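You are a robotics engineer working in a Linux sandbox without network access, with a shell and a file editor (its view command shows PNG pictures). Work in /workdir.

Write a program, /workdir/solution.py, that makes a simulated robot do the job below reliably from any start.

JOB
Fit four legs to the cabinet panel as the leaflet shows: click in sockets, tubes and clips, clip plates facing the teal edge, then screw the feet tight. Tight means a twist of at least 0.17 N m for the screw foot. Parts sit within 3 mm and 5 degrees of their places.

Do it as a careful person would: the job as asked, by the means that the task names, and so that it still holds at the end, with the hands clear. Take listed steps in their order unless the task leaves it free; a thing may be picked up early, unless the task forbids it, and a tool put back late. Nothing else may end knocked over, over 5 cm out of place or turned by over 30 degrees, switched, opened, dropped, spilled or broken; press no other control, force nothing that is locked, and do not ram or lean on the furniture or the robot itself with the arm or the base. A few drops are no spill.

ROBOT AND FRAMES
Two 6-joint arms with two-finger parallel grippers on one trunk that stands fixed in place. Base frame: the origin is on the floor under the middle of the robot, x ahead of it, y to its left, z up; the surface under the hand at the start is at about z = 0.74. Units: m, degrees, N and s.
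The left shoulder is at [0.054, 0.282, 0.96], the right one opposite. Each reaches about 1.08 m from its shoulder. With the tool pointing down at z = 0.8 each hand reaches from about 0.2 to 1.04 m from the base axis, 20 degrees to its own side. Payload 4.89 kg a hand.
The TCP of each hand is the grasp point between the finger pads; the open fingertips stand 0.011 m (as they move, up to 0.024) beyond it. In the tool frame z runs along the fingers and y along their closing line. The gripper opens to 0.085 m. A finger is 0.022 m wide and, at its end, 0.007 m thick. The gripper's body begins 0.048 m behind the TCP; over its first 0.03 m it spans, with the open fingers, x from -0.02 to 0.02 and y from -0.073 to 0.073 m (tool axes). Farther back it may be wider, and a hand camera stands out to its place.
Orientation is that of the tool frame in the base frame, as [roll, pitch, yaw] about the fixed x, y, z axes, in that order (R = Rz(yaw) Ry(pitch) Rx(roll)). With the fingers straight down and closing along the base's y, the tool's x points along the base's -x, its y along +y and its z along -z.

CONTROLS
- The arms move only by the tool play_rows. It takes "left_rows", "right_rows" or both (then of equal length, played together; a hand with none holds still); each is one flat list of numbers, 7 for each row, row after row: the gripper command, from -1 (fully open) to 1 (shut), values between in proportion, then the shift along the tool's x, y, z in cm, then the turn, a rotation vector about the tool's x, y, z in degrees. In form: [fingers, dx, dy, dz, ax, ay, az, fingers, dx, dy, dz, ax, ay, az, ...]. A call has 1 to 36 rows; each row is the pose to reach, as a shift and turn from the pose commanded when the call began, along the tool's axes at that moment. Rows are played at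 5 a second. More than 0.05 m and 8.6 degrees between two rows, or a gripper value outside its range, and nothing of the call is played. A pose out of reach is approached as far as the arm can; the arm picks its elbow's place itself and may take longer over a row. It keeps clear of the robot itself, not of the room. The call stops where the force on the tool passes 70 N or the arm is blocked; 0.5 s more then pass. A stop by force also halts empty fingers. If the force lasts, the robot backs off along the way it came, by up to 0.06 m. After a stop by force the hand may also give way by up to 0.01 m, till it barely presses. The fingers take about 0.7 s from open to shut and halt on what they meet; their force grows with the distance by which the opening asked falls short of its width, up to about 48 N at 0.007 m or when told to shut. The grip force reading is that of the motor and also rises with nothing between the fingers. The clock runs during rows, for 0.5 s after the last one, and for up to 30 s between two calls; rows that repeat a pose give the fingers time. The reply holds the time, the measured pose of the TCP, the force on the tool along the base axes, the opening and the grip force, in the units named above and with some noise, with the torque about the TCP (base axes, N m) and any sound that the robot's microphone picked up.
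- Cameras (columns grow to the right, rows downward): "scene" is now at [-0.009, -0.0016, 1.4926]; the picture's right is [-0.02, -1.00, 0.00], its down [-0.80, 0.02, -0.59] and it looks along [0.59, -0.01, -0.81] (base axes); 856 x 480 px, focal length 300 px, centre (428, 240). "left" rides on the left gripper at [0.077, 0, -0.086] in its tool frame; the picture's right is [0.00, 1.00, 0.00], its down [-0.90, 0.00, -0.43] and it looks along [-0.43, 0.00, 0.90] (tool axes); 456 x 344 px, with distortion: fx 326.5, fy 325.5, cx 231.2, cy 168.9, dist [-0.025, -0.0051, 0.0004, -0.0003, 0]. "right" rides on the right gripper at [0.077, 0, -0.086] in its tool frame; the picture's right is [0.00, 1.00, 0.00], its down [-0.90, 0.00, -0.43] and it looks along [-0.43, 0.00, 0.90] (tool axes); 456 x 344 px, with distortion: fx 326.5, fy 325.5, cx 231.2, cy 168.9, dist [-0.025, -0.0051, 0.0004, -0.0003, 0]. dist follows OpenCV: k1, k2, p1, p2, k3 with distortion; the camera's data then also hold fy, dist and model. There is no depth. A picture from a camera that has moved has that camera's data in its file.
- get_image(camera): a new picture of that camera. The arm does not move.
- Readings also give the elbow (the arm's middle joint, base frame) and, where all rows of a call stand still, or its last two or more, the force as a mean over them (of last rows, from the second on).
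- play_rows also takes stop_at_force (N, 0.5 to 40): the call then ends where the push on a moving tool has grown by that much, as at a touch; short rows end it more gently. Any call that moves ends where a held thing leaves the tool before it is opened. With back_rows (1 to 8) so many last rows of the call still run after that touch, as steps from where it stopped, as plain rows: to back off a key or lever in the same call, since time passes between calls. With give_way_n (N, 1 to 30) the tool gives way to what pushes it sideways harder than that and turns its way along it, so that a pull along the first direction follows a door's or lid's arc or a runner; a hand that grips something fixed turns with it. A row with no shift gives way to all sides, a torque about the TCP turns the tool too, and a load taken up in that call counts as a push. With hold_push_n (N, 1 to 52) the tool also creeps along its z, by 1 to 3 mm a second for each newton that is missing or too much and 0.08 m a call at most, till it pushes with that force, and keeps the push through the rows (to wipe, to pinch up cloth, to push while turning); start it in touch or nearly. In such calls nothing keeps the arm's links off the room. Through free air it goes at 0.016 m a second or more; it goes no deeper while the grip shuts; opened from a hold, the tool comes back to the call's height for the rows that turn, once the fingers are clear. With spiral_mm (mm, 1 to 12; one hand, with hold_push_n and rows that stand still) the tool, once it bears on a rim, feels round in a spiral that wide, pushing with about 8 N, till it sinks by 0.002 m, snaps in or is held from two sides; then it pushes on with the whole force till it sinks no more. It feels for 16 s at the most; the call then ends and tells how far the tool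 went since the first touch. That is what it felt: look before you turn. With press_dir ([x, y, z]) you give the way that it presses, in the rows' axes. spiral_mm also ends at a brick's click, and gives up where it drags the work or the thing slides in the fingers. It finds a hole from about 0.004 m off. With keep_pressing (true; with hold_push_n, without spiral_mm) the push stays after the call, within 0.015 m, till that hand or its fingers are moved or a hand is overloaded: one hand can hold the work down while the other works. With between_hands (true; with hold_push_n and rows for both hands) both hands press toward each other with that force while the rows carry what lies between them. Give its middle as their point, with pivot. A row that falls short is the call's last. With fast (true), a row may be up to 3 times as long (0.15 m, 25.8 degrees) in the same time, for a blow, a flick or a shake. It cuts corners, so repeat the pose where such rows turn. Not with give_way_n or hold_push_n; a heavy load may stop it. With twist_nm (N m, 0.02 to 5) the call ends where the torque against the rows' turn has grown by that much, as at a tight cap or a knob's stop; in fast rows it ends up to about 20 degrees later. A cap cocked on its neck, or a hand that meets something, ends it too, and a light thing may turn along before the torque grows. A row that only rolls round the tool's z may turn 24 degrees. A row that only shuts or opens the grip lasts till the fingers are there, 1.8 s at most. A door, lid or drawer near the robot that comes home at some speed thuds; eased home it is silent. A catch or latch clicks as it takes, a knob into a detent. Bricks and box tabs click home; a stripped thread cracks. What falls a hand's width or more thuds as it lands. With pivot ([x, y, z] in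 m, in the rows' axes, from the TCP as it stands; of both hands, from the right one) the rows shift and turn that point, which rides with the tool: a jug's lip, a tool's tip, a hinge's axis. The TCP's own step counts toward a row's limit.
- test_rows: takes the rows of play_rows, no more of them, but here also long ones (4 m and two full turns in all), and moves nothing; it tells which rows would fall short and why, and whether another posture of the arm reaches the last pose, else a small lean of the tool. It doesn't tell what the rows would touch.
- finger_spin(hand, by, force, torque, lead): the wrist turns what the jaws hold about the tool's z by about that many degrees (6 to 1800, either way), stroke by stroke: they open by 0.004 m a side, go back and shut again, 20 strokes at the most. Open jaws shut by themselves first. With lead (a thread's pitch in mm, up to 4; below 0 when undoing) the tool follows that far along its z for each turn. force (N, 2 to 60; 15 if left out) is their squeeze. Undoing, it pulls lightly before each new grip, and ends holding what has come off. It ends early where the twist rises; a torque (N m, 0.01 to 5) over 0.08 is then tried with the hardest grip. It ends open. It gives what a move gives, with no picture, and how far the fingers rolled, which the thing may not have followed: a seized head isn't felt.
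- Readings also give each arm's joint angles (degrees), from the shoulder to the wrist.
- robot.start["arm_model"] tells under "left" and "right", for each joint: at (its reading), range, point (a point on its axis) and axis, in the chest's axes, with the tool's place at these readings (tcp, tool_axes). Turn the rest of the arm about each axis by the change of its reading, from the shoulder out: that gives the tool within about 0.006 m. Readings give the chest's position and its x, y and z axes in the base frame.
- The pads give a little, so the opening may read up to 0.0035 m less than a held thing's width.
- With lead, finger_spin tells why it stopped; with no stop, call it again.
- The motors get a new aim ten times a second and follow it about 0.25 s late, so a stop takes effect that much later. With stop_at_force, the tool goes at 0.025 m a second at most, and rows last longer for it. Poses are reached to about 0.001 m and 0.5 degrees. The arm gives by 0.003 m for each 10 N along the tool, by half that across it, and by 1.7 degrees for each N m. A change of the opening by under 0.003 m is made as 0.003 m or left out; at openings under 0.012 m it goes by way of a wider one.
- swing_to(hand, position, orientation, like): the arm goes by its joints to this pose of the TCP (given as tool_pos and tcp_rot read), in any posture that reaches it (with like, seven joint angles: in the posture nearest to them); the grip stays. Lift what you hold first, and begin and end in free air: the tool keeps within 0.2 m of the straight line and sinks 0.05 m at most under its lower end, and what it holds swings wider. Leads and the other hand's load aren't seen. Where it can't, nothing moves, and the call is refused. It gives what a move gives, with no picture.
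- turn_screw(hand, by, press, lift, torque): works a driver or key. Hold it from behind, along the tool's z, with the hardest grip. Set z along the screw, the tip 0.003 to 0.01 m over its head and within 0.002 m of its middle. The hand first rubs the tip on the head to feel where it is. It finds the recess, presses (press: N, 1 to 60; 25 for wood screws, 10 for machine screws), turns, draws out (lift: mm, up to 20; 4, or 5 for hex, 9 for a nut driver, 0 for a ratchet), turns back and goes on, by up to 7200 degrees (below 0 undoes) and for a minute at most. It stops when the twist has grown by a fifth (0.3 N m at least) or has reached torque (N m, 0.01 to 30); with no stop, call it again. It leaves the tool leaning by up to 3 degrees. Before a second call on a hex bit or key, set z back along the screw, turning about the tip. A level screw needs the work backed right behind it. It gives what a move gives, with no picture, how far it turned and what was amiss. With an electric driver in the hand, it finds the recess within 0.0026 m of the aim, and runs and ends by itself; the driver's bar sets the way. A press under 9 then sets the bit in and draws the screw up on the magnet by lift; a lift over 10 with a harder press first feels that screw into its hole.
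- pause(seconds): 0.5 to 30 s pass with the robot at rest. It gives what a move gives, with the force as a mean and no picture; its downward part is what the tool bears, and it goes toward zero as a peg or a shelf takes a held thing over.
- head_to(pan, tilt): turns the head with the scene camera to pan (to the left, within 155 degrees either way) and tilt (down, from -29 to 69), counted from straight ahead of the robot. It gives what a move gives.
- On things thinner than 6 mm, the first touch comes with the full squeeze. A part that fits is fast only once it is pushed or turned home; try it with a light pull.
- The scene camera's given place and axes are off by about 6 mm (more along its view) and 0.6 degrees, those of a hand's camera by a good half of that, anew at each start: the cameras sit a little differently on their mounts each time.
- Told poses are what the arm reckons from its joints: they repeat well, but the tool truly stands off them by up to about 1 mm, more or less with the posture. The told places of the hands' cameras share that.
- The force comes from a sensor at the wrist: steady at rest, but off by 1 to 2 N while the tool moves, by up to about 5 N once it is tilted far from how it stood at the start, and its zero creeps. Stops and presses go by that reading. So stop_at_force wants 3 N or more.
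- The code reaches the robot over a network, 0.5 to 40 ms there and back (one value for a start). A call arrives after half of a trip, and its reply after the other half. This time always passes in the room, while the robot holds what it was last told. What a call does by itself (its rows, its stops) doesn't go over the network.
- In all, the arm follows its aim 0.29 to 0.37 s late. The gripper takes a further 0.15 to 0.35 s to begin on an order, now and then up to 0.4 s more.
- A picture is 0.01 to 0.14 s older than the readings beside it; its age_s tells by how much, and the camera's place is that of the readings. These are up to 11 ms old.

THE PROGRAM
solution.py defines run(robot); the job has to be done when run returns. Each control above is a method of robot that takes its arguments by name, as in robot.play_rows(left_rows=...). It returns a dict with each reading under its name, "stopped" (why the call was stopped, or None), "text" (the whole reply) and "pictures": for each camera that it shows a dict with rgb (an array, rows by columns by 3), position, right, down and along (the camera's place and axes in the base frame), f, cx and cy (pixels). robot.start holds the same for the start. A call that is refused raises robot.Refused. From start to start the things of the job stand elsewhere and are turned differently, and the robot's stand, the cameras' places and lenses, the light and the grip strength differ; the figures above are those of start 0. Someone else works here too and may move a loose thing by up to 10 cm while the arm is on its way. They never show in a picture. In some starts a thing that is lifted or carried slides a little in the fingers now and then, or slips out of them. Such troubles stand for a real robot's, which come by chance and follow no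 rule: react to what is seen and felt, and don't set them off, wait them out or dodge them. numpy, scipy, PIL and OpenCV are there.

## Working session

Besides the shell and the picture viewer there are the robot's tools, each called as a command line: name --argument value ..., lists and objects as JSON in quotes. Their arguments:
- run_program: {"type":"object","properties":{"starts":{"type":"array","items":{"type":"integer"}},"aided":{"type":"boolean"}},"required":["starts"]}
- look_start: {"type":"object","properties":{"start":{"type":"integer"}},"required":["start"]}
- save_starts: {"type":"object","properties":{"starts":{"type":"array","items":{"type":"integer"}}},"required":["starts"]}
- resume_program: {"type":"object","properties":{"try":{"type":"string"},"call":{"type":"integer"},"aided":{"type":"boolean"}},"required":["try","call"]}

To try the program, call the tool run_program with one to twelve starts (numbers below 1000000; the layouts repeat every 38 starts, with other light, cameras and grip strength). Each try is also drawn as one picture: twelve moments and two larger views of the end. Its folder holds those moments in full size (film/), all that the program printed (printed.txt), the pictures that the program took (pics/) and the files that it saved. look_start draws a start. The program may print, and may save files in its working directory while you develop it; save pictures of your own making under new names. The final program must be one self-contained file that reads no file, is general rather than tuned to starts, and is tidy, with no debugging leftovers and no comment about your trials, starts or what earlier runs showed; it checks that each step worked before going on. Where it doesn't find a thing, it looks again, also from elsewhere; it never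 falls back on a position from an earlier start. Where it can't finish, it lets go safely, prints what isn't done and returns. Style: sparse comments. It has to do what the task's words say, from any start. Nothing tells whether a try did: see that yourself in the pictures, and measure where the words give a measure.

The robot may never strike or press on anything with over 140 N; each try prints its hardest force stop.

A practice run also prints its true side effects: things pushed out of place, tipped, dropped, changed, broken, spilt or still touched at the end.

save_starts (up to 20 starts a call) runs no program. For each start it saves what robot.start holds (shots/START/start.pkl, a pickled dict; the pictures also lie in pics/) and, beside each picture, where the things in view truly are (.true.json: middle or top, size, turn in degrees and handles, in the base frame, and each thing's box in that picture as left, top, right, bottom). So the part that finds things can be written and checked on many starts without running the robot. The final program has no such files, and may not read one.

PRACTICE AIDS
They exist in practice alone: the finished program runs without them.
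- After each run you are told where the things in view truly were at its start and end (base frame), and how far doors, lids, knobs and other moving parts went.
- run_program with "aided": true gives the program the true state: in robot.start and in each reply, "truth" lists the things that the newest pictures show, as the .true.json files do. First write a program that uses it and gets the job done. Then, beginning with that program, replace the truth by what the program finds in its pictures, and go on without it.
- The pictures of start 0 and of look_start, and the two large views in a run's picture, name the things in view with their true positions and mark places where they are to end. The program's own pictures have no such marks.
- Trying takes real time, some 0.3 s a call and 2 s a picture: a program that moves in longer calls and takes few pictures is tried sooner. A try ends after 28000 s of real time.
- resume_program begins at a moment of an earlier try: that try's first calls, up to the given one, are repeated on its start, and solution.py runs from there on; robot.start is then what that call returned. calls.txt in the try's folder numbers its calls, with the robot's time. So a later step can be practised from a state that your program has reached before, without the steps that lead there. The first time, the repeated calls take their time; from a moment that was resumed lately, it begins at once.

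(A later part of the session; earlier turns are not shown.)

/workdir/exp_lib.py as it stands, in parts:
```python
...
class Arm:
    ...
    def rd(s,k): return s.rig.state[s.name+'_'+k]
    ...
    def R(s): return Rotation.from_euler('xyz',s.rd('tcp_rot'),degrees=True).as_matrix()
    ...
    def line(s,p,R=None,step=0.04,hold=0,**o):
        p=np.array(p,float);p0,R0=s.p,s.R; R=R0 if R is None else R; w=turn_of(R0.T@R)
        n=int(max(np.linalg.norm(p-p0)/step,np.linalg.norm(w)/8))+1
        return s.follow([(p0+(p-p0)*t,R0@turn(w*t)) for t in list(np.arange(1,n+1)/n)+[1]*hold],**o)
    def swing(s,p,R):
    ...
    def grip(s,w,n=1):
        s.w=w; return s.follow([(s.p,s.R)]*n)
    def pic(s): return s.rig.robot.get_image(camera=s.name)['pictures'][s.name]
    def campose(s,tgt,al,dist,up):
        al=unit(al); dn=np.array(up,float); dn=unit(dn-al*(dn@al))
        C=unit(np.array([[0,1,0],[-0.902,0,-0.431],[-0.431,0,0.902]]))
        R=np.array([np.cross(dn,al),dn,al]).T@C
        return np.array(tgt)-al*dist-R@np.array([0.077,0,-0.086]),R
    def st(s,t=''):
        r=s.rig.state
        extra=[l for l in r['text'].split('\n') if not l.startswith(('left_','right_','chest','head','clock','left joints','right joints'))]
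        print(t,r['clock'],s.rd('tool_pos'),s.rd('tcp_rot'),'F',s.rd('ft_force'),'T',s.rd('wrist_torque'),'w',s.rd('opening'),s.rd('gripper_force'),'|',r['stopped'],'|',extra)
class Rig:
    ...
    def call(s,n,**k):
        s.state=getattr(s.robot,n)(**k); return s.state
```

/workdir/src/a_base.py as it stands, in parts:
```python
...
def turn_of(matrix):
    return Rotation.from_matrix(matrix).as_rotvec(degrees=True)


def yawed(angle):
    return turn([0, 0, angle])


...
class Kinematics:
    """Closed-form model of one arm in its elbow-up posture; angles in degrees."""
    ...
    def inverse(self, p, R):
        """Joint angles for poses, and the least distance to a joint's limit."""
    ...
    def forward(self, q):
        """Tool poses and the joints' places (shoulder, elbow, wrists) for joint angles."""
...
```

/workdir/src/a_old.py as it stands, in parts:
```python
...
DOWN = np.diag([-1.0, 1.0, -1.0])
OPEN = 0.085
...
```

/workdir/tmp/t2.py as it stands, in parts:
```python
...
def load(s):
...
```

View /workdir/tmp/m.png

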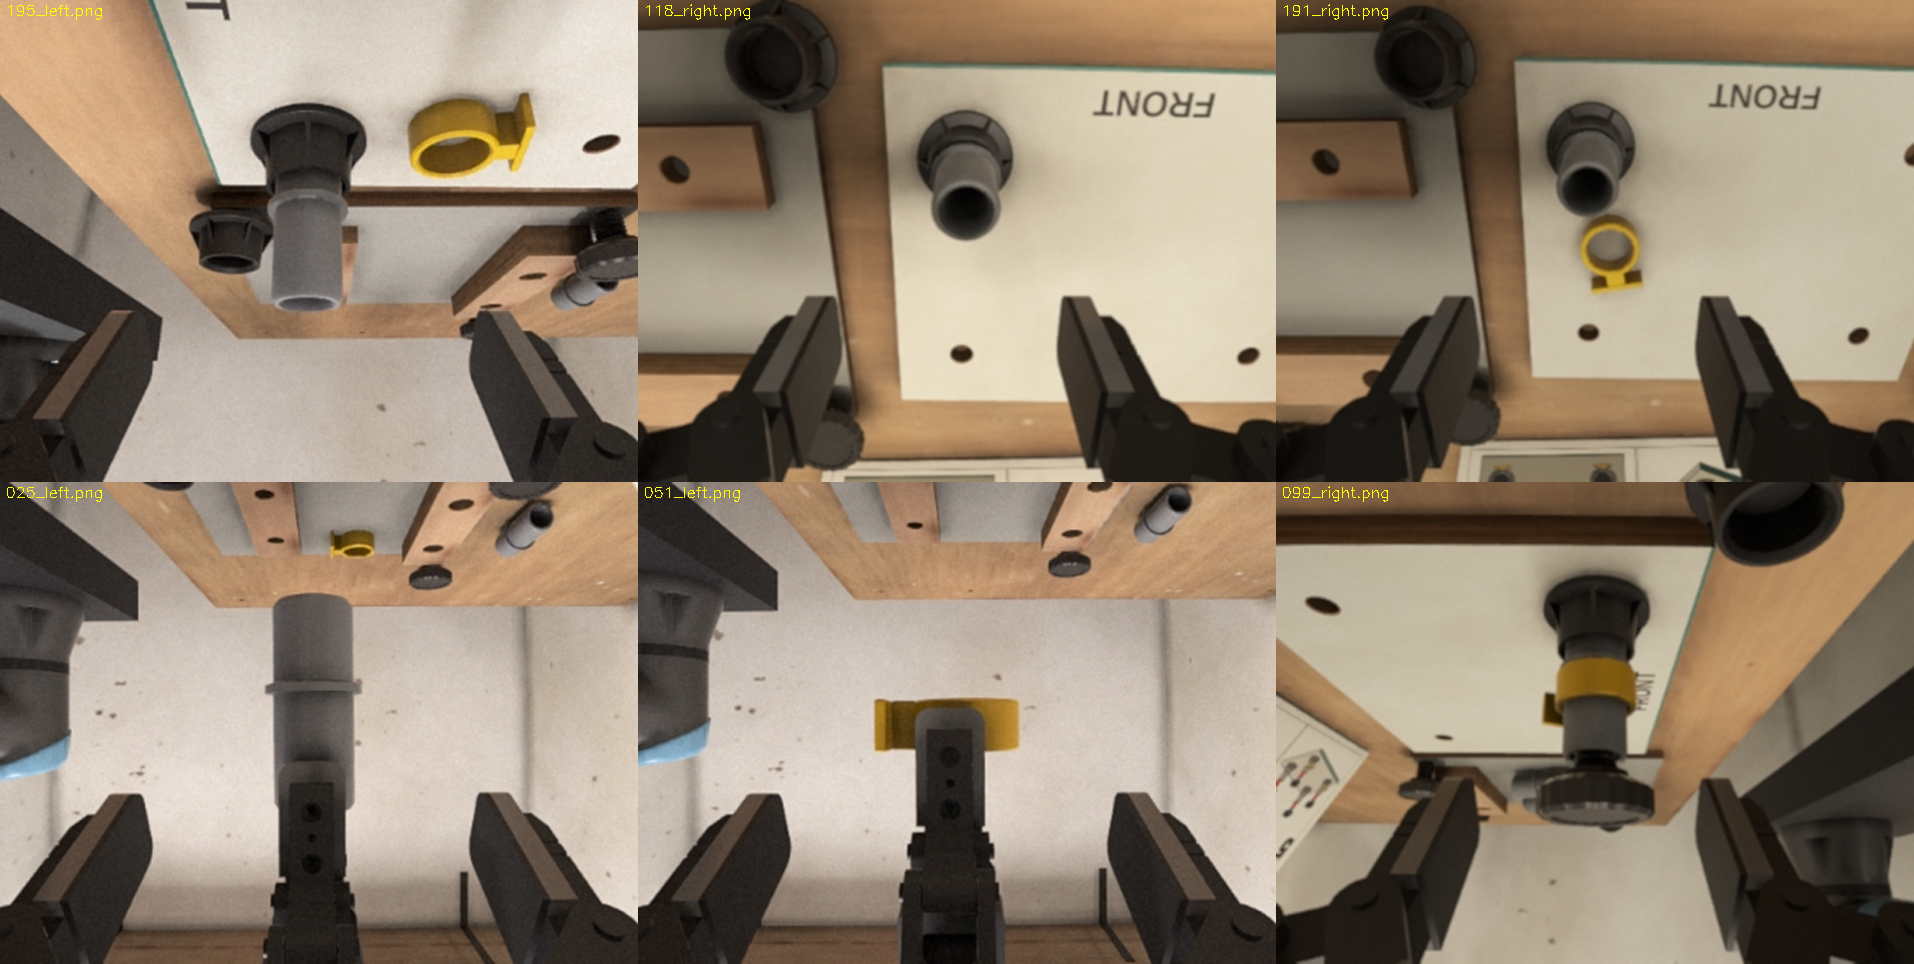

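```bash
cd /workdir && sed -n 98,112p runs/011_start6/calls.txt; cat > solution.py <<'E'
import sys
sys.path.insert(0,'/workdir')
from exp_lib import *
def run(robot):
    t0=time.time()
    g=Rig(robot); L,R=g.L,g.R
    def truth(name,near):
        T=robot.get_image(camera='scene')['truth']
        c=[t for t in T if name in t['name']]
        t=min(c,key=lambda t:np.linalg.norm(np.array(t['centre'])[:2]-near[:2])) if c else None
        print('TRUTH',t and {k:v for k,v in t.items() if k in('name','centre','tilt','yaw','top')}); return t
    def take(A,xy,z,w):
        A.w=w; A.swing([*xy,z+0.1],DOWN); A.line([*xy,z],hold=1); A.grip(0); A.st('grip'); A.line([*xy,z+0.15])
    def short(A,t): 
        r=g.state
        print(t,np.round(A.p*1e3,1),A.rd('ft_force'),A.rd('wrist_torque'),A.rd('opening'),[l for l in r['text'].split('\n') if l.startswith(('heard','fingers','strokes'))],(r['stopped'] or '')[:100])
    def rel(A,dz,n=2,**o):
        g.call('play_rows',**{A.name+'_rows':[1-2*A.w/OPEN,0,0,dz*100,0,0,0]*n},**o)
    def curve(A,xy,z,lim=52,n=40):
        A.swing([*xy,z+0.08],DOWN); A.line([*xy,z+0.006],hold=1); A.line([*xy,z+0.004],hold=1)
        for i in range(n):
            rel(A,0.002); short(A,'c%d'%i)
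            if A.rd('ft_force')[2]>lim: break
        while A.rd('ft_force')[2]>2:
            rel(A,-0.002); short(A,'u')
    H=np.array([0.401,-0.052])
    take(R,[0.4945,-0.345],0.7785,0.06)
    curve(R,H,0.7785-0.752+0.839,lim=45)
    R.grip(0.06); R.line(R.p+[0,0,0.1]); R.pic()
    R.swing([0.45,-0.35,1.05],DOWN); truth('clip',H); t=truth('tube',H); H=np.array(t['centre'][:2])
    take(L,[0.575,0.42],0.803,0.075)
    curve(L,H,0.803-0.754+0.839,lim=8)
    for i in range(4):
        g.call('finger_spin',hand='left',by=360,force=30,torque=0.25,lead=2); short(L,'spin'); truth('foot',H)
    print(g.state['text'])
    L.w=OPEN; L.line(L.p+[0,0,0.1]); L.pic()
    L.swing(*L.campose([*H,0.81],[0,-1,-0.4],0.2,[0,0,1])); L.pic()
    print(time.time()-t0)
E
```

```text
98 119.8 s play_rows
99 119.8 s get_image
100 122.2 s play_rows
101 122.2 s get_image
102 122.2 s get_image
103 123.8 s play_rows
104 125.2 s play_rows
105 127.2 s play_rows
106 128.6 s play_rows
107 130.9 s play_rows
108 132.1 s play_rows
109 133.1 s play_rows
110 134.3 s play_rows
111 135.5 s play_rows
112 136.7 s play_rows
```

resume_program --try "011_start6" --call 102 --aided true

```text
start 6: the program ran to its end; ended at 321 s after 93 calls; force stops 0; side effects: none; picture: runs/012_start6/film.png
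truly, at the start (base frame, m): cabinet bottom panel middle [0.475, 0.05, 0.749], turned -90.0 degrees; leg socket middle [0.608, 0.512, 0.759], turned -117.0 degrees; leg tube middle [0.47, 0.286, 0.77], turned 170.0 degrees; screw foot middle [0.605, 0.255, 0.773], turned -87.0 degrees; plinth clip middle [0.489, 0.445, 0.761], turned -90.0 degrees; leg socket middle [0.345, -0.146, 0.771], turned 174.0 degrees; leg tube middle [0.672, -0.318, 0.758], turned -3.0 degrees; screw foot middle [0.601, -0.151, 0.773], turned -19.0 degrees; plinth clip middle [0.489, -0.345, 0.761], turned -90.0 degrees; leg socket middle [0.384, 0.523, 0.766], turned -117.0 degrees; leg tube middle [0.478, 0.376, 0.77], turned 41.0 degrees; screw foot middle [0.575, 0.42, 0.775], turned -90.0 degrees; leg socket middle [0.405, -0.32, 0.773], turned -90.0 degrees; leg tube middle [0.49, -0.255, 0.79], turned -90.0 degrees; screw foot middle [0.588, -0.389, 0.773], turned 37.0 degrees; parts board middle [0.475, 0.37, 0.758], turned -90.0 degrees
truly, at the end (base frame, m): cabinet bottom panel middle [0.471, 0.052, 0.749], turned -91.0 degrees; leg socket middle [0.608, 0.512, 0.759], turned -117.0 degrees; leg socket middle [0.345, -0.146, 0.771], turned 174.0 degrees; leg tube middle [0.672, -0.318, 0.758], turned -3.0 degrees; screw foot middle [0.601, -0.151, 0.773], turned -19.0 degrees; plinth clip middle [0.393, -0.051, 0.807], turned -91.0 degrees; leg socket middle [0.384, 0.523, 0.766], turned -117.0 degrees; screw foot middle [0.399, -0.052, 0.838], turned 82.0 degrees; leg socket middle [0.399, -0.052, 0.765], turned -91.0 degrees; leg tube middle [0.399, -0.052, 0.801], turned -91.0 degrees; screw foot middle [0.588, -0.389, 0.773], turned 37.0 degrees; parts board middle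 [0.475, -0.27, 0.758], turned -90.0 degrees; leaflet middle [0.769, 0.036, 0.873], turned -89.0 degrees; parts board middle [0.475, 0.37, 0.758], turned -90.0 degrees
] [0.03, -0.12, 0.02] 0.052 [] 
c2 [400.7 -52.7 885.6] [-0.9, -0.1, 0.7] [0.0, -0.11, 0.03] 0.052 [] 
c3 [400.7 -52.5 884.5] [-0.7, 0.1, 0.6] [-0.04, -0.09, 0.01] 0.052 [] 
c4 [400.9 -52.5 882.5] [-0.6, -0.3, 0.5] [0.04, -0.09, 0.0] 0.052 [] 
c5 [400.8 -52.6 880.2] [-0.4, 0.2, 0.5] [-0.03, -0.05, -0.01] 0.052 [] 
c6 [400.9 -52.6 877.9] [0.0, 0.2, 0.6] [-0.03, 0.01, -0.01] 0.052 [] 
c7 [400.5 -52.4 875.3] [-0.6, 0.5, -0.3] [0.03, 0.07, -0.03] 0.052 [] 
c8 [400.5 -52.4 875.3] [-0.3, 0.6, 3.6] [0.03, 0.05, -0.03] 0.052 [] 
c9 [400.5 -52.4 875.3] [-1.2, 1.1, 8.4] [0.12, 0.06, -0.03] 0.052 [] 
u [400.5 -52.4 875.3] [0.0, 0.3, 3.9] [0.08, 0.07, -0.03] 0.052 [] 
u [400.5 -52.4 875.3] [0.7, -0.5, -1.5] [0.04, 0.05, -0.03] 0.052 [] 
spin [401.4 -52.4 875.5] [-0.4, 0.5, -0.3] [-0.09, -0.06, 0.01] 0.0644 ['fingers rolled: 360.0', 'strokes: 3'] 
TRUTH {'name': 'screw foot', 'centre': [0.401, -0.052, 0.846], 'yaw': -90.0, 'tilt': 0}
spin [399.6 -52.1 873.7] [0.2, 0.8, -0.2] [-0.11, 0.03, -0.01] 0.0644 ['fingers rolled: 360.0', 'strokes: 3'] 
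TRUTH {'name': 'screw foot', 'centre': [0.4, -0.052, 0.843], 'yaw': -90.0, 'tilt': 0}
spin [400.4 -51.6 871.8] [0.5, 0.9, -0.3] [-0.12, 0.07, -0.01] 0.0644 ['fingers rolled: 360.0', 'strokes: 3'] 
TRUTH {'name': 'screw foot', 'centre': [0.399, -0.052, 0.84], 'yaw': -91.0, 'tilt': 0}
spin [399.5 -51.2 871.1] [-0.2, 0.8, 0.5] [-0.13, -0.04, 0.0] 0.064 ['fingers rolled: 136.0', 'strokes: 3'] the twist at the wrist rose to the torque asked for
TRUTH {'name': 'screw foot', 'centre': [0.399, -0.052, 0.838], 'yaw': 82.0, 'tilt': 0}
clock: 317.0
left_tool_pos: [0.3995, -0.0512, 0.8711]
left_tcp_rot: [-179.9, 0.1, 52.6]
left_ft_force: [-0.2, 0.8, 0.5]
left_mean force: [-0.07, 0.86, 0.58]
left_wrist_torque: [-0.13, -0.04, 0.0]
left_opening: 0.064
left_gripper_force: 0.1
left_joint angles: [40.8, 21.6, 0.0, 106.4, 128.0, 89.9, -86.5]
left_elbow: [0.174, 0.3121, 1.355]
right_tool_pos: [0.4516, -0.349, 1.0502]
right_tcp_rot: [179.9, -0.2, -179.7]
right_ft_force: [0.4, 0.7, 0.5]
right_mean force: [0.51, 0.73, 0.56]
right_wrist_torque: [-0.11, 0.03, -0.02]
right_opening: 0.06
right_gripper_force: 0.1
right_joint angles: [-9.4, -14.8, 0.0, 116.3, 101.3, 90.0, -9.8]
right_elbow: [-0.0459, -0.3951, 1.3709]
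chest position: [-0.0002, 0.0001, 0.9602]
chest axes: [[1.0, 0.0, 0.0], [0.0, 1.0, 0.0], [0.0, 0.0, 1.0]]
head pan, tilt: [9.1, 57.2]
fingers rolled: 136.0
strokes: 3
stopped: the twist at the wrist rose to the torque asked for
209.03091478347778
```

```bash
cd /workdir && cat runs/012_start6/printed.txt | cut -c1-150 | head -45; ls runs/012_start6/pics | tail -4; tail -22 runs/012_start6/calls.txt
```

```text
grip 127.2 [0.4941, -0.3452, 0.778] [-179.8, 0.0, 179.9] F [-0.2, 0.2, 0.4] T [-0.01, -0.05, 0.0] w 0.0388 50.3 | None | []
c0 [400.9 -51.6 867.4] [0.2, 0.1, 0.7] [-0.01, 0.01, 0.01] 0.0388 [] 
c1 [400.8 -51.6 865.2] [0.6, -0.2, 0.3] [0.02, 0.07, 0.0] 0.0388 [] 
c2 [400.8 -51.8 863.3] [0.4, -0.1, 0.6] [0.01, 0.05, 0.01] 0.0388 [] 
c3 [400.8 -51.8 861.3] [-0.2, 0.3, 0.3] [-0.05, -0.03, 0.0] 0.0388 [] 
c4 [401.1 -51.5 859. ] [-0.3, 0.4, 0.3] [-0.04, -0.06, -0.01] 0.0388 [] 
c5 [400.6 -51.5 857. ] [-0.3, 0.8, 0.5] [-0.12, -0.04, 0.01] 0.0388 [] 
c6 [400.8 -51.7 854.9] [0.0, 0.8, 0.2] [-0.1, 0.0, 0.0] 0.0388 [] 
c7 [400.7 -51.6 853.3] [-0.4, 1.0, 0.1] [-0.14, -0.07, 0.01] 0.0388 [] 
c8 [400.8 -51.6 851.1] [-0.1, 1.0, 0.6] [-0.13, -0.02, 0.0] 0.0388 [] 
c9 [400.8 -51.6 849.2] [-0.3, 0.6, 0.9] [-0.09, -0.04, 0.01] 0.0388 [] 
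c10 [400.8 -51.4 847.2] [0.6, 0.3, 0.2] [-0.04, 0.08, 0.0] 0.0388 [] 
c11 [400.9 -51.5 845. ] [0.0, 0.7, -0.2] [-0.1, 0.01, 0.01] 0.0388 [] 
c12 [400.7 -51.7 843.1] [0.0, 0.9, 0.2] [-0.13, -0.01, 0.01] 0.0388 [] 
c13 [400.8 -51.9 840.9] [0.3, 0.6, 1.0] [-0.08, 0.04, 0.0] 0.0388 [] 
c14 [400.8 -51.7 839. ] [0.1, 0.4, -0.1] [-0.06, 0.02, 0.02] 0.0388 [] 
c15 [400.9 -51.6 837. ] [0.8, 0.6, 0.4] [-0.09, 0.1, 0.01] 0.0388 [] 
c16 [400.7 -51.6 835.2] [0.2, 0.7, 0.2] [-0.11, 0.01, 0.0] 0.0388 [] 
c17 [400.8 -51.9 833.1] [0.5, 0.7, 0.3] [-0.11, 0.06, 0.01] 0.0388 [] 
c18 [400.8 -52.1 831.3] [0.5, 0.8, 0.5] [-0.11, 0.06, 0.0] 0.0388 [] 
c19 [400.8 -51.9 829.2] [0.2, 0.5, 0.7] [-0.08, 0.02, 0.01] 0.0388 [] 
c20 [400.5 -51.9 827. ] [0.3, 0.7, -0.1] [-0.11, 0.05, 0.0] 0.0388 [] 
c21 [400.6 -51.8 824.8] [-0.3, 0.7, 0.1] [-0.1, -0.07, -0.01] 0.0388 [] 
c22 [400.6 -51.8 824.4] [0.1, 0.9, 2.7] [-0.16, 0.0, -0.01] 0.0388 [] 
c23 [400.6 -51.8 824.3] [-1.2, -0.1, 8.4] [-0.19, 0.03, 0.0] 0.0388 [] 
c24 [400.7 -51.7 824.3] [-2.6, -1.2, 13.8] [-0.16, 0.02, 0.0] 0.0388 [] 
c25 [400.8 -51.8 824.2] [-3.6, -2.1, 18.7] [-0.18, 0.05, -0.01] 0.0388 [] 
c26 [400.9 -51.8 824.2] [-4.5, -2.9, 24.1] [-0.22, 0.1, -0.01] 0.0388 [] 
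c27 [400.9 -51.7 823.8] [-5.3, -3.4, 28.7] [-0.21, 0.05, 0.0] 0.0388 [] 
c28 [401.1 -51.6 822.4] [-5.1, -2.7, 29.1] [-0.31, 0.02, 0.01] 0.0388 [] 
c29 [401.6 -51.5 820.2] [-4.3, -3.8, 28.7] [-0.18, 0.11, 0.02] 0.0388 [] 
c30 [401.7 -51.6 818. ] [-3.3, -3.0, 25.8] [-0.22, 0.02, 0.02] 0.0388 [] 
c31 [401.9 -51.7 816.4] [-3.8, -3.4, 27.4] [-0.19, -0.03, 0.0] 0.0388 [] 
c32 [402.  -51.6 814.2] [-2.9, -3.7, 27.3] [-0.14, 0.02, 0.01] 0.0388 [] 
c33 [402.2 -51.6 812.5] [-2.8, -3.6, 27.4] [-0.15, 0.04, 0.01] 0.0388 [] 
c34 [402.6 -51.6 809.7] [-2.8, -3.8, 27.6] [-0.11, 0.03, 0.02] 0.0388 [] 
c35 [402.2 -51.3 808.2] [-1.1, -3.3, 27.6] [-0.15, 0.03, 0.01] 0.0388 [] 
c36 [402.4 -51.5 806.7] [-1.7, -4.1, 30.6] [-0.14, 0.04, 0.0] 0.0388 [] 
c37 [402.4 -51.5 806.6] [-2.6, -4.5, 32.9] [-0.17, 0.01, -0.01] 0.0388 [] 
c38 [402.5 -51.5 806.4] [-3.5, -5.3, 38.3] [-0.21, 0.05, 0.0] 0.0388 [] 
c39 [402.5 -51.5 806.3] [-4.5, -6.0, 43.6] [-0.23, 0.09, 0.0] 0.0388 [] 
u [402.5 -51.5 806.4] [-3.7, -5.1, 38.8] [-0.23, 0.06, 0.0] 0.0388 [] 
u [402.5 -51.5 806.4] [-2.8, -4.4, 33.8] [-0.22, 0.03, 0.0] 0.0388 [] 
u [402.5 -51.5 806.4] [-1.5, -3.8, 28.5] [-0.16, 0.03, 0.01] 0.0388 [] 
u [402.5 -51.6 806.4] [-0.5, -2.5, 23.1] [-0.18, -0.03, 0.01] 0.0388 [] 
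227_left.json
227_left.png
229_left.json
229_left.png
174 201.7 s play_rows
175 202.7 s play_rows
176 203.7 s play_rows
177 204.7 s play_rows
178 205.7 s play_rows
179 206.7 s play_rows
180 207.7 s play_rows
181 208.7 s play_rows
182 209.7 s play_rows
183 210.7 s play_rows
184 230.8 s finger_spin
185 230.8 s get_image
186 260.7 s finger_spin
187 260.7 s get_image
188 290.1 s finger_spin
189 290.1 s get_image
190 317.0 s finger_spin
191 317.0 s get_image
192 318.2 s play_rows
193 318.2 s get_image
194 320.6 s play_rows
195 320.6 s get_image
```

```bash
cd /workdir && cat > solution.py <<'E'
import sys
sys.path.insert(0,'/workdir')
from exp_lib import *
def run(robot):
    t0=time.time()
    g=Rig(robot); L,R=g.L,g.R
    def truth(name,near):
        T=robot.get_image(camera='scene')['truth']
        c=[t for t in T if name in t['name']]
        t=min(c,key=lambda t:np.linalg.norm(np.array(t['centre'])[:2]-near[:2])) if c else None
        print('TRUTH',t and {k:v for k,v in t.items() if k in('name','centre','tilt','yaw','top')}); return t
    def take(A,xy,z,w):
        A.w=w; A.swing([*xy,z+0.1],DOWN); A.line([*xy,z],hold=1); A.grip(0); A.line([*xy,z+0.15])
    def short(A,t): 
        r=g.state
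        print(t,r['clock'],np.round(A.p*1e3,1),A.rd('tcp_rot')[2],A.rd('ft_force'),A.rd('wrist_torque'),A.rd('opening'),[l for l in r['text'].split('\n') if l.startswith(('heard','fingers','strokes'))],(r['stopped'] or '')[:100])
    def rel(A,dz,n=2,a=0,**o):
        g.call('play_rows',**{A.name+'_rows':[1-2*A.w/OPEN,0,0,dz*100,0,0,a]*n},**o)
    H=np.array([0.401,-0.052])
    take(R,[0.4945,-0.345],0.7785,0.06)
    z=0.7785-0.752+0.839
    R.swing([*H,z+0.08],DOWN); R.line([*H,z+0.006],hold=1); R.line([*H,z+0.004],hold=1)
    R.line([*H,z-0.05],stop_at_force=5); short(R,'down')
    R.w=0.05; rel(R,0,1); rel(R,-0.019); R.w=0.033; rel(R,0,1); short(R,'narrow')
    rel(R,0.02,1,stop_at_force=4); short(R,'touch')
    for i in range(14):
        rel(R,0.0015); short(R,'c%d'%i)
        if R.rd('ft_force')[2]>55 or 'snap' in g.state['text']: break
    rel(R,-0.02); R.w=0.06; rel(R,-0.04); R.line(R.p+[0,0,0.1]); R.pic()
    R.swing([0.45,-0.35,1.05],DOWN); truth('clip',H); t=truth('tube',H); H=np.array(t['centre'][:2])
    take(L,[0.575,0.42],0.803,0.075)
    z=0.803-0.754+0.839
    L.swing([*H,z+0.08],DOWN); L.line([*H,z+0.006],yawed(0)@DOWN,hold=1); L.line([*H,z+0.004],hold=1)
    L.line([*H,z-0.05],stop_at_force=4); short(L,'down')
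    def roll(a,dz,**o):
        n=int(abs(a)/20+0.99); rows=[]
        for k in range(1,n+1): rows+=[1-2*L.w/OPEN,0,0,dz*100*k/n,0,0,a*k/n]
        g.call('play_rows',left_rows=rows,**o); print(L.rd('joint angles')[-1],end=' '); short(L,'roll%d'%a)
    def back():
        L.w=0.066; rel(L,0,1)
        j=L.rd('joint angles')[-1]
        for _ in range(3): roll(-160,0)
        L.w=0; rel(L,0,1)
    L.w=0.066; rel(L,0,1); roll(-160,0); L.w=0; rel(L,0,1)
    done=False
    for s in range(4):
        for _ in range(3):
            roll(160,0.003*160/360,twist_nm=0.15)
            if g.state['stopped']: done=True;break
        truth('foot',H)
        if done: break
        back()
    for i in range(30):
        rel(L,0,3,a=3); short(L,'t')
        if 'heard' in g.state['text']: break
    truth('foot',H); truth('cab',H)
    L.w=OPEN; L.line(L.p+[0,0,0.1]); L.pic()
    print(time.time()-t0)
E
```

```text
(no output)
```

resume_program --try "011_start6" --call 102 --aided true

```text
start 6: the program ran to its end; ended at 255 s after 102 calls; force stops 0; side effects: none; picture: runs/013_start6/film.png
truly, at the start (base frame, m): cabinet bottom panel middle [0.475, 0.05, 0.749], turned -90.0 degrees; leg socket middle [0.608, 0.512, 0.759], turned -117.0 degrees; leg tube middle [0.47, 0.286, 0.77], turned 170.0 degrees; screw foot middle [0.605, 0.255, 0.773], turned -87.0 degrees; plinth clip middle [0.489, 0.445, 0.761], turned -90.0 degrees; leg socket middle [0.345, -0.146, 0.771], turned 174.0 degrees; leg tube middle [0.672, -0.318, 0.758], turned -3.0 degrees; screw foot middle [0.601, -0.151, 0.773], turned -19.0 degrees; plinth clip middle [0.489, -0.345, 0.761], turned -90.0 degrees; leg socket middle [0.384, 0.523, 0.766], turned -117.0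 degrees; leg tube middle [0.478, 0.376, 0.77], turned 41.0 degrees; screw foot middle [0.575, 0.42, 0.775], turned -90.0 degrees; leg socket middle [0.405, -0.32, 0.773], turned -90.0 degrees; leg tube middle [0.49, -0.255, 0.79], turned -90.0 degrees; screw foot middle [0.588, -0.389, 0.773], turned 37.0 degrees; parts board middle [0.475, 0.37, 0.758], turned -90.0 degrees
truly, at the end (base frame, m): cabinet bottom panel middle [0.523, -0.07, 0.749], turned -156.0 degrees; leg socket middle [0.608, 0.512, 0.759], turned -117.0 degrees; leg tube middle [0.47, 0.286, 0.77], turned 100.0 degrees; screw foot middle [0.605, 0.255, 0.773], turned -87.0 degrees; plinth clip middle [0.489, 0.445, 0.761], turned -90.0 degrees; leg socket middle [0.308, -0.233, 0.771], turned 168.0 degrees; leg tube middle [0.672, -0.318, 0.758], turned -3.0 degrees; screw foot middle [0.561, -0.264, 0.773], turned -25.0 degrees; plinth clip middle [0.397, -0.045, 0.806], turned -155.0 degrees; leg socket middle [0.384, 0.523, 0.766], turned -117.0 degrees; leg tube middle [0.476, 0.379, 0.77], turned 130.0 degrees; screw foot middle [0.399, -0.05, 0.838], turned -155.0 degrees; leg socket middle [0.399, -0.05, 0.765], turned -156.0 degrees; leg tube middle [0.399, -0.05, 0.801], turned -155.0 degrees; screw foot middle [0.526, -0.499, 0.773], turned 32.0 degrees; parts board middle [0.424, -0.372, 0.758], turned -96.0 degrees
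-51.5 866.9] -68.1 [-0.6, 0.4, -0.3] [-0.09, -0.05, 0.25] 0.0512 [] 
t 221.7 [401.3 -51.6 866.8] -70.9 [-0.6, -0.1, -0.1] [-0.02, -0.04, 0.31] 0.0512 [] 
t 222.9 [401.3 -51.6 866.8] -73.9 [-0.7, 0.3, -0.1] [-0.07, -0.06, 0.31] 0.0512 [] 
t 224.1 [401.2 -51.6 866.8] -77.0 [-0.3, 0.4, 0.6] [-0.08, -0.01, 0.31] 0.0512 [] 
t 225.3 [401.2 -51.2 866.8] -79.2 [-1.6, 1.6, 0.5] [-0.08, -0.05, 0.77] 0.0512 [] 
t 226.5 [401.1 -50.9 866.7] -82.3 [-0.8, 0.5, -0.1] [0.07, 0.02, 0.79] 0.0512 [] 
t 227.7 [401.2 -50.9 866.7] -85.6 [-1.1, 2.2, 1.1] [-0.18, 0.07, 0.63] 0.0512 [] 
t 228.9 [401.7 -50.9 866.6] -88.4 [-3.0, 1.1, 0.3] [-0.11, -0.1, 0.72] 0.0512 [] 
t 230.1 [401.7 -51.5 866.5] -91.5 [-0.6, 2.0, 0.2] [-0.01, 0.06, 0.56] 0.0512 [] 
t 231.3 [401.3 -51.1 866.5] -94.3 [-1.6, 2.7, 0.3] [-0.09, 0.03, 0.65] 0.0512 [] 
t 232.5 [401.8 -50.4 866.2] -96.5 [-1.5, 4.3, 0.9] [-0.03, -0.16, 1.09] 0.0516 [] 
t 233.7 [402.2 -50.2 866.1] -99.9 [-0.2, 4.0, 0.6] [-0.07, 0.02, 0.85] 0.0516 [] 
t 234.9 [401.6 -50.2 866. ] -102.8 [-0.3, 3.8, 0.2] [0.05, 0.04, 0.97] 0.0516 [] 
t 236.1 [401.5 -50.  866.1] -105.3 [-0.8, 4.5, 0.5] [0.01, 0.05, 1.22] 0.0516 [] 
t 238.2 [401.3 -50.8 865.8] -108.9 [-0.6, 3.4, -2.4] [0.11, 0.25, 0.88] 0.0516 [] 
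t 239.4 [400.9 -50.9 865.8] -111.9 [-1.7, 3.6, -2.8] [0.1, 0.23, 0.81] 0.0516 [] 
t 240.6 [401.7 -50.8 865.8] -115.0 [-0.5, 4.1, -2.8] [0.07, 0.27, 0.89] 0.0516 [] 
t 241.8 [401.6 -50.9 865.8] -118.2 [-0.8, 3.8, -2.4] [0.09, 0.34, 0.86] 0.0516 [] 
t 243.0 [402.2 -50.7 865.9] -120.9 [-1.3, 4.9, -2.2] [0.11, 0.0, 0.97] 0.0516 [] 
t 244.2 [402.7 -50.6 865.9] -124.2 [0.0, 3.4, -2.0] [0.25, 0.07, 0.85] 0.0516 [] 
t 245.4 [402.2 -50.6 865.9] -127.1 [-0.4, 4.5, -2.4] [0.07, 0.09, 0.93] 0.0516 [] 
t 246.6 [402.4 -50.7 865.9] -130.3 [1.6, 4.3, -3.4] [0.15, 0.12, 0.86] 0.0516 [] 
t 247.8 [402.4 -50.9 865.9] -133.3 [0.4, 4.4, -3.5] [0.09, 0.08, 0.77] 0.0516 [] 
t 249.0 [402.4 -51.  865.9] -136.2 [0.8, 3.6, -3.2] [0.14, 0.1, 0.69] 0.0516 [] 
t 250.2 [402.  -51.6 865.8] -139.5 [2.1, 3.3, -3.6] [0.16, 0.22, 0.54] 0.0516 [] 
t 251.4 [402.  -51.3 865.8] -142.9 [1.7, 2.9, -3.4] [0.16, 0.09, 0.42] 0.0516 [] 
t 252.6 [402.5 -51.4 865.8] -145.5 [0.7, 3.7, -3.3] [0.14, 0.0, 0.56] 0.0516 [] 
t 253.8 [402.  -51.5 865.8] -148.8 [0.6, 3.8, -2.8] [0.15, -0.02, 0.58] 0.0516 [] 
TRUTH {'name': 'screw foot', 'centre': [0.402, -0.051, 0.838], 'yaw': -154.0, 'tilt': 0}
TRUTH {'name': 'cabinet bottom panel', 'centre': [0.527, -0.07, 0.749], 'yaw': -156.0, 'tilt': 0}
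168.93903636932373
```

```bash
cd /workdir && cat runs/013_start6/printed.txt | cut -c1-190 | head -75
```

```text
down 135.8 [401.1 -52.1 824.5] 179.8 [0.2, 0.5, 0.6] [-0.07, 0.09, -0.01] 0.0388 [] stopped in row 2 (right hand): the force on the tool changed by as much as was asked; the commanded 
narrow 139.2 [401.  -52.4 843.4] 179.8 [0.0, 0.4, -0.5] [-0.04, 0.0, -0.02] 0.0328 [] 
touch 140.3 [401.3 -52.1 839.5] 179.8 [0.5, 0.9, 1.2] [-0.14, 0.09, 0.0] 0.0328 [] stopped in row 1 (right hand): the force on the tool changed by as much as was asked; the commanded 
c0 141.3 [401.3 -52.  839.4] 179.8 [-0.8, 0.3, 5.6] [-0.14, 0.03, -0.01] 0.0328 [] 
c1 142.3 [401.3 -51.9 839.3] 179.8 [-1.2, -0.1, 7.9] [-0.15, 0.08, -0.01] 0.0328 [] 
c2 143.3 [401.3 -51.8 839.2] 179.8 [-1.6, -0.5, 10.5] [-0.16, 0.11, -0.01] 0.0328 [] 
c3 144.3 [401.4 -51.7 839. ] 179.8 [-2.7, -1.3, 15.6] [-0.17, 0.13, -0.01] 0.0332 [] 
c4 145.3 [401.4 -52.  839. ] 179.9 [-3.5, 0.1, 18.2] [-0.18, 0.14, -0.01] 0.0332 [] 
c5 146.3 [401.2 -51.8 839.1] 179.8 [-4.2, -1.2, 20.8] [-0.27, 0.14, -0.01] 0.0336 [] 
c6 147.3 [401.3 -51.9 838.9] 179.9 [-5.3, -0.4, 26.1] [-0.24, 0.18, -0.01] 0.0336 [] 
c7 148.3 [401.5 -51.9 838.7] 179.9 [-5.8, -0.6, 28.3] [-0.21, 0.15, -0.01] 0.034 [] 
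c8 149.9 [400.8 -52.1 838. ] 179.9 [-6.2, -3.8, 32.7] [-0.33, 0.2, 0.0] 0.032 ['heard: snap'] 
TRUTH {'name': 'plinth clip', 'centre': [0.396, -0.052, 0.806], 'yaw': -90.0, 'tilt': 0}
TRUTH {'name': 'leg tube', 'centre': [0.401, -0.052, 0.801], 'yaw': -90.0, 'tilt': 0}
down 168.4 [401.2 -51.7 874.8] 180.0 [0.3, 0.8, 1.2] [-0.12, 0.02, 0.01] 0.052 [] stopped in row 1 (left hand): the force on the tool changed by as much as was asked; the commanded p
175.4 roll-160 171.6 [402.  -51.6 874.7] -45.3 [-0.6, 0.4, 0.6] [-0.05, -0.08, -0.01] 0.0664 [] 
15.4 roll160 175.7 [400.9 -51.3 873.6] 154.6 [-3.2, 0.2, 0.5] [-0.11, -0.03, 0.06] 0.052 [] 
-144.7 roll160 177.9 [401.9 -51.5 872.5] -5.4 [-0.7, -0.1, -0.1] [-0.02, -0.13, 0.04] 0.052 [] 
-175.4 roll160 178.9 [401.7 -51.7 872.2] -36.1 [2.2, 0.3, -0.1] [-0.07, -0.09, 0.03] 0.052 [] 
TRUTH {'name': 'screw foot', 'centre': [0.401, -0.051, 0.844], 'yaw': -81.0, 'tilt': 0}
-15.4 roll-160 182.4 [401.2 -51.6 872.2] 123.8 [-0.1, 0.3, 0.3] [-0.04, -0.02, -0.01] 0.0664 [] 
144.7 roll-160 184.6 [401.5 -51.6 872.1] -76.1 [0.5, 0.4, -0.1] [-0.06, 0.06, 0.0] 0.0664 [] 
175.7 roll-160 185.6 [401.5 -51.5 872. ] -45.1 [-0.3, -0.3, -0.8] [0.03, -0.04, 0.0] 0.0664 [] 
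15.5 roll160 189.8 [401.3 -51.4 870.9] 154.8 [-0.5, 1.0, 0.8] [-0.17, -0.06, 0.05] 0.0512 [] 
-144.6 roll160 192.0 [401.2 -51.3 869.7] -5.3 [-1.1, 0.8, 1.0] [-0.07, -0.16, 0.04] 0.0512 [] 
-175.4 roll160 193.0 [401.2 -51.3 869.4] -36.2 [-0.7, 0.8, 1.0] [-0.1, -0.08, 0.03] 0.0512 [] 
TRUTH {'name': 'screw foot', 'centre': [0.401, -0.051, 0.841], 'yaw': -72.0, 'tilt': 0}
-15.4 roll-160 196.6 [401.4 -51.3 869.6] 123.8 [0.0, 0.5, 0.0] [-0.07, -0.01, 0.02] 0.0656 [] 
144.6 roll-160 198.8 [401.4 -51.2 869.3] -76.1 [-0.8, 0.3, 0.9] [-0.04, -0.1, 0.0] 0.0656 [] 
175.3 roll-160 199.8 [401.5 -51.2 869.3] -45.4 [-0.3, 0.2, 0.2] [-0.05, -0.04, 0.01] 0.0656 [] 
15.3 roll160 204.0 [401.2 -51.4 868.4] 154.5 [-0.1, 0.7, -0.3] [-0.1, 0.0, 0.03] 0.052 [] 
-144.5 roll160 206.2 [401.5 -51.6 866.9] -5.2 [0.1, -0.1, -0.3] [0.02, 0.03, 0.03] 0.052 [] 
-175.2 roll160 207.2 [401.6 -51.6 866.7] -35.9 [-0.7, 0.1, 0.2] [-0.01, -0.06, 0.02] 0.052 [] 
TRUTH {'name': 'screw foot', 'centre': [0.401, -0.052, 0.839], 'yaw': -62.0, 'tilt': 0}
-15.0 roll-160 210.7 [401.  -51.6 866.7] 124.1 [0.0, -0.2, -0.3] [0.03, -0.02, -0.02] 0.0664 [] 
144.7 roll-160 212.9 [400.8 -51.4 866.6] -76.1 [0.4, 0.3, 0.0] [-0.05, 0.04, 0.01] 0.0664 [] 
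175.4 roll-160 213.9 [401.6 -51.4 866.7] -45.3 [-0.1, 1.5, 1.1] [-0.22, -0.02, 0.0] 0.0664 [] 
160.2 roll160 216.8 [401.4 -51.5 866.9] -60.5 [-0.6, 0.7, 0.6] [-0.19, -0.1, -0.16] 0.0512 [] stopped in row 3 (left hand): the torque grew by the amount asked; the commanded pose is now the
TRUTH {'name': 'screw foot', 'centre': [0.401, -0.051, 0.838], 'yaw': -73.0, 'tilt': 0}
t 218.1 [401.4 -51.5 866.9] -62.1 [-0.3, 0.9, 0.9] [-0.15, -0.01, 0.19] 0.0512 [] 
t 219.3 [401.4 -51.5 866.9] -65.2 [-0.6, 0.2, 0.3] [-0.03, -0.05, 0.23] 0.0512 [] 
t 220.5 [401.3 -51.5 866.9] -68.1 [-0.6, 0.4, -0.3] [-0.09, -0.05, 0.25] 0.0512 [] 
t 221.7 [401.3 -51.6 866.8] -70.9 [-0.6, -0.1, -0.1] [-0.02, -0.04, 0.31] 0.0512 [] 
t 222.9 [401.3 -51.6 866.8] -73.9 [-0.7, 0.3, -0.1] [-0.07, -0.06, 0.31] 0.0512 [] 
t 224.1 [401.2 -51.6 866.8] -77.0 [-0.3, 0.4, 0.6] [-0.08, -0.01, 0.31] 0.0512 [] 
t 225.3 [401.2 -51.2 866.8] -79.2 [-1.6, 1.6, 0.5] [-0.08, -0.05, 0.77] 0.0512 [] 
t 226.5 [401.1 -50.9 866.7] -82.3 [-0.8, 0.5, -0.1] [0.07, 0.02, 0.79] 0.0512 [] 
t 227.7 [401.2 -50.9 866.7] -85.6 [-1.1, 2.2, 1.1] [-0.18, 0.07, 0.63] 0.0512 [] 
t 228.9 [401.7 -50.9 866.6] -88.4 [-3.0, 1.1, 0.3] [-0.11, -0.1, 0.72] 0.0512 [] 
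t 230.1 [401.7 -51.5 866.5] -91.5 [-0.6, 2.0, 0.2] [-0.01, 0.06, 0.56] 0.0512 [] 
t 231.3 [401.3 -51.1 866.5] -94.3 [-1.6, 2.7, 0.3] [-0.09, 0.03, 0.65] 0.0512 [] 
t 232.5 [401.8 -50.4 866.2] -96.5 [-1.5, 4.3, 0.9] [-0.03, -0.16, 1.09] 0.0516 [] 
t 233.7 [402.2 -50.2 866.1] -99.9 [-0.2, 4.0, 0.6] [-0.07, 0.02, 0.85] 0.0516 [] 
t 234.9 [401.6 -50.2 866. ] -102.8 [-0.3, 3.8, 0.2] [0.05, 0.04, 0.97] 0.0516 [] 
t 236.1 [401.5 -50.  866.1] -105.3 [-0.8, 4.5, 0.5] [0.01, 0.05, 1.22] 0.0516 [] 
t 238.2 [401.3 -50.8 865.8] -108.9 [-0.6, 3.4, -2.4] [0.11, 0.25, 0.88] 0.0516 [] 
t 239.4 [400.9 -50.9 865.8] -111.9 [-1.7, 3.6, -2.8] [0.1, 0.23, 0.81] 0.0516 [] 
t 240.6 [401.7 -50.8 865.8] -115.0 [-0.5, 4.1, -2.8] [0.07, 0.27, 0.89] 0.0516 [] 
t 241.8 [401.6 -50.9 865.8] -118.2 [-0.8, 3.8, -2.4] [0.09, 0.34, 0.86] 0.0516 [] 
t 243.0 [402.2 -50.7 865.9] -120.9 [-1.3, 4.9, -2.2] [0.11, 0.0, 0.97] 0.0516 [] 
t 244.2 [402.7 -50.6 865.9] -124.2 [0.0, 3.4, -2.0] [0.25, 0.07, 0.85] 0.0516 [] 
t 245.4 [402.2 -50.6 865.9] -127.1 [-0.4, 4.5, -2.4] [0.07, 0.09, 0.93] 0.0516 [] 
t 246.6 [402.4 -50.7 865.9] -130.3 [1.6, 4.3, -3.4] [0.15, 0.12, 0.86] 0.0516 [] 
t 247.8 [402.4 -50.9 865.9] -133.3 [0.4, 4.4, -3.5] [0.09, 0.08, 0.77] 0.0516 [] 
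t 249.0 [402.4 -51.  865.9] -136.2 [0.8, 3.6, -3.2] [0.14, 0.1, 0.69] 0.0516 [] 
t 250.2 [402.  -51.6 865.8] -139.5 [2.1, 3.3, -3.6] [0.16, 0.22, 0.54] 0.0516 [] 
t 251.4 [402.  -51.3 865.8] -142.9 [1.7, 2.9, -3.4] [0.16, 0.09, 0.42] 0.0516 [] 
t 252.6 [402.5 -51.4 865.8] -145.5 [0.7, 3.7, -3.3] [0.14, 0.0, 0.56] 0.0516 [] 
t 253.8 [402.  -51.5 865.8] -148.8 [0.6, 3.8, -2.8] [0.15, -0.02, 0.58] 0.0516 [] 
TRUTH {'name': 'screw foot', 'centre': [0.402, -0.051, 0.838], 'yaw': -154.0, 'tilt': 0}
TRUTH {'name': 'cabinet bottom panel', 'centre': [0.527, -0.07, 0.749], 'yaw': -156.0, 'tilt': 0}
168.93903636932373
```

```bash
cd /workdir && python - <<'E'
import pickle,sys
sys.path.insert(0,'src')
from a_base import *
np.set_printoptions(precision=3,suppress=True)
S=pickle.load(open('shots/0/start.pkl','rb'))
print(S.keys())
for h in ('left','right'):
    m=S['arm_model'][h]; k=Kinematics(m,np.array(S['chest position']))
    print(h,k.base,k.sign,k.upper,k.fore,k.offset,k.wrist,k.tool,k.limits.tolist()); print(np.array(m['point'])+S['chest position']); print(np.array(m['axis']))
    q=np.delete(S[h+'_joint angles'],2); print(q,k.forward(q)[2])
E
cat > solution.py <<'E'
import sys
sys.path.insert(0,'/workdir')
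from exp_lib import *
def run(robot):
    g=Rig(robot); L,R=g.L,g.R
    def rows(A,p,Rm):
        q0=A.kin.inverse(A.p,A.R)[0][0]; q1,m=A.kin.inverse(p,Rm)
        P,RR,_=A.kin.forward(q0+np.linspace(0,1,7)[1:,None]*(q1[0]-q0))
        return m[0],[float(x) for p,r in zip(P,RR) for x in (-1,*(A.R.T@(p-A.p)*100),*turn_of(A.R.T@r))]
    R.swing([0.42,-0.55,1.1],DOWN)
    for x,y in ((0.3,0),(0.22,0),(0.18,0),(0.22,0.1),(0.25,0.2),(0.3,0.25),(0.22,-0.2),(0.25,0.4),(0.2,0.55),(0.7,-0.25)):
        for yaw in (0,90,180):
            m,r=rows(L,[x,y,0.8],yawed(yaw)@DOWN)
            t=time.time(); o=robot.test_rows(left_rows=r)
            print(x,y,yaw,round(m),{k:v for k,v in o.items() if k not in('text','pictures','truth')},'%.2f'%(time.time()-t))
    print(o['text'])
E
```

```text
dict_keys(['stopped', 'text', 'clock', 'left_tool_pos', 'left_tcp_rot', 'left_ft_force', 'left_wrist_torque', 'left_opening', 'left_gripper_force', 'left_joint angles', 'left_elbow', 'right_tool_pos', 'right_tcp_rot', 'right_ft_force', 'right_wrist_torque', 'right_opening', 'right_gripper_force', 'right_joint angles', 'right_elbow', 'chest position', 'chest axes', 'head pan, tilt', 'pictures', 'arm_model'])
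left [0.06 0.42 0.96] -1.0 0.4249866022337132 0.39202336603540905 -0.13399658999999997 0.09996413999999999 0.24202827999999998 [[-170.0, 170.0], [-95.0, 112.0], [2.0, 164.0], [-66.0, 273.0], [12.0, 168.0], [-175.0, 175.0]]
[[0.06  0.42  0.96 ]
 [0.054 0.282 0.96 ]
 [0.054 0.282 0.96 ]
 [0.13  0.41  1.379]
 [0.516 0.393 1.31 ]
 [0.51  0.266 1.31 ]
 [0.61  0.262 1.21 ]]
[[ 0.     0.    -1.   ]
 [ 0.044  0.999  0.   ]
 [ 0.     0.     0.   ]
 [ 0.044  0.999  0.   ]
 [-0.044 -0.999  0.   ]
 [ 0.999 -0.044  0.   ]
 [-0.    -0.     1.   ]]
[  2.5   9.6  90.5 100.1  90.    2.5] [[[0.131 0.417 1.379]
  [0.516 0.4   1.31 ]
  [0.51  0.266 1.31 ]
  [0.61  0.262 1.31 ]]]
right [ 0.06 -0.42  0.96] 1.0 0.4250552030125774 0.3919686073072306 0.13397256 0.09998351999999994 0.24204831 [[-170.0, 170.0], [-95.0, 112.0], [2.0, 164.0], [-66.0, 273.0], [12.0, 168.0], [-175.0, 175.0]]
[[ 0.06  -0.42   0.96 ]
 [ 0.046 -0.283  0.96 ]
 [ 0.046 -0.283  0.96 ]
 [ 0.135 -0.405  1.378]
 [ 0.522 -0.366  1.329]
 [ 0.509 -0.239  1.329]
 [ 0.608 -0.229  1.23 ]]
[[ 0.     0.     1.   ]
 [-0.102  0.995  0.   ]
 [ 0.     0.     0.   ]
 [-0.102  0.995  0.   ]
 [ 0.102 -0.995  0.   ]
 [-0.995 -0.102  0.001]
 [-0.001 -0.    -1.   ]]
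[ 5.9 10.3 86.8 97.1 90.   5.8] [[[ 0.135 -0.412  1.378]
  [ 0.522 -0.372  1.33 ]
  [ 0.509 -0.239  1.33 ]
  [ 0.608 -0.229  1.33 ]]]
```

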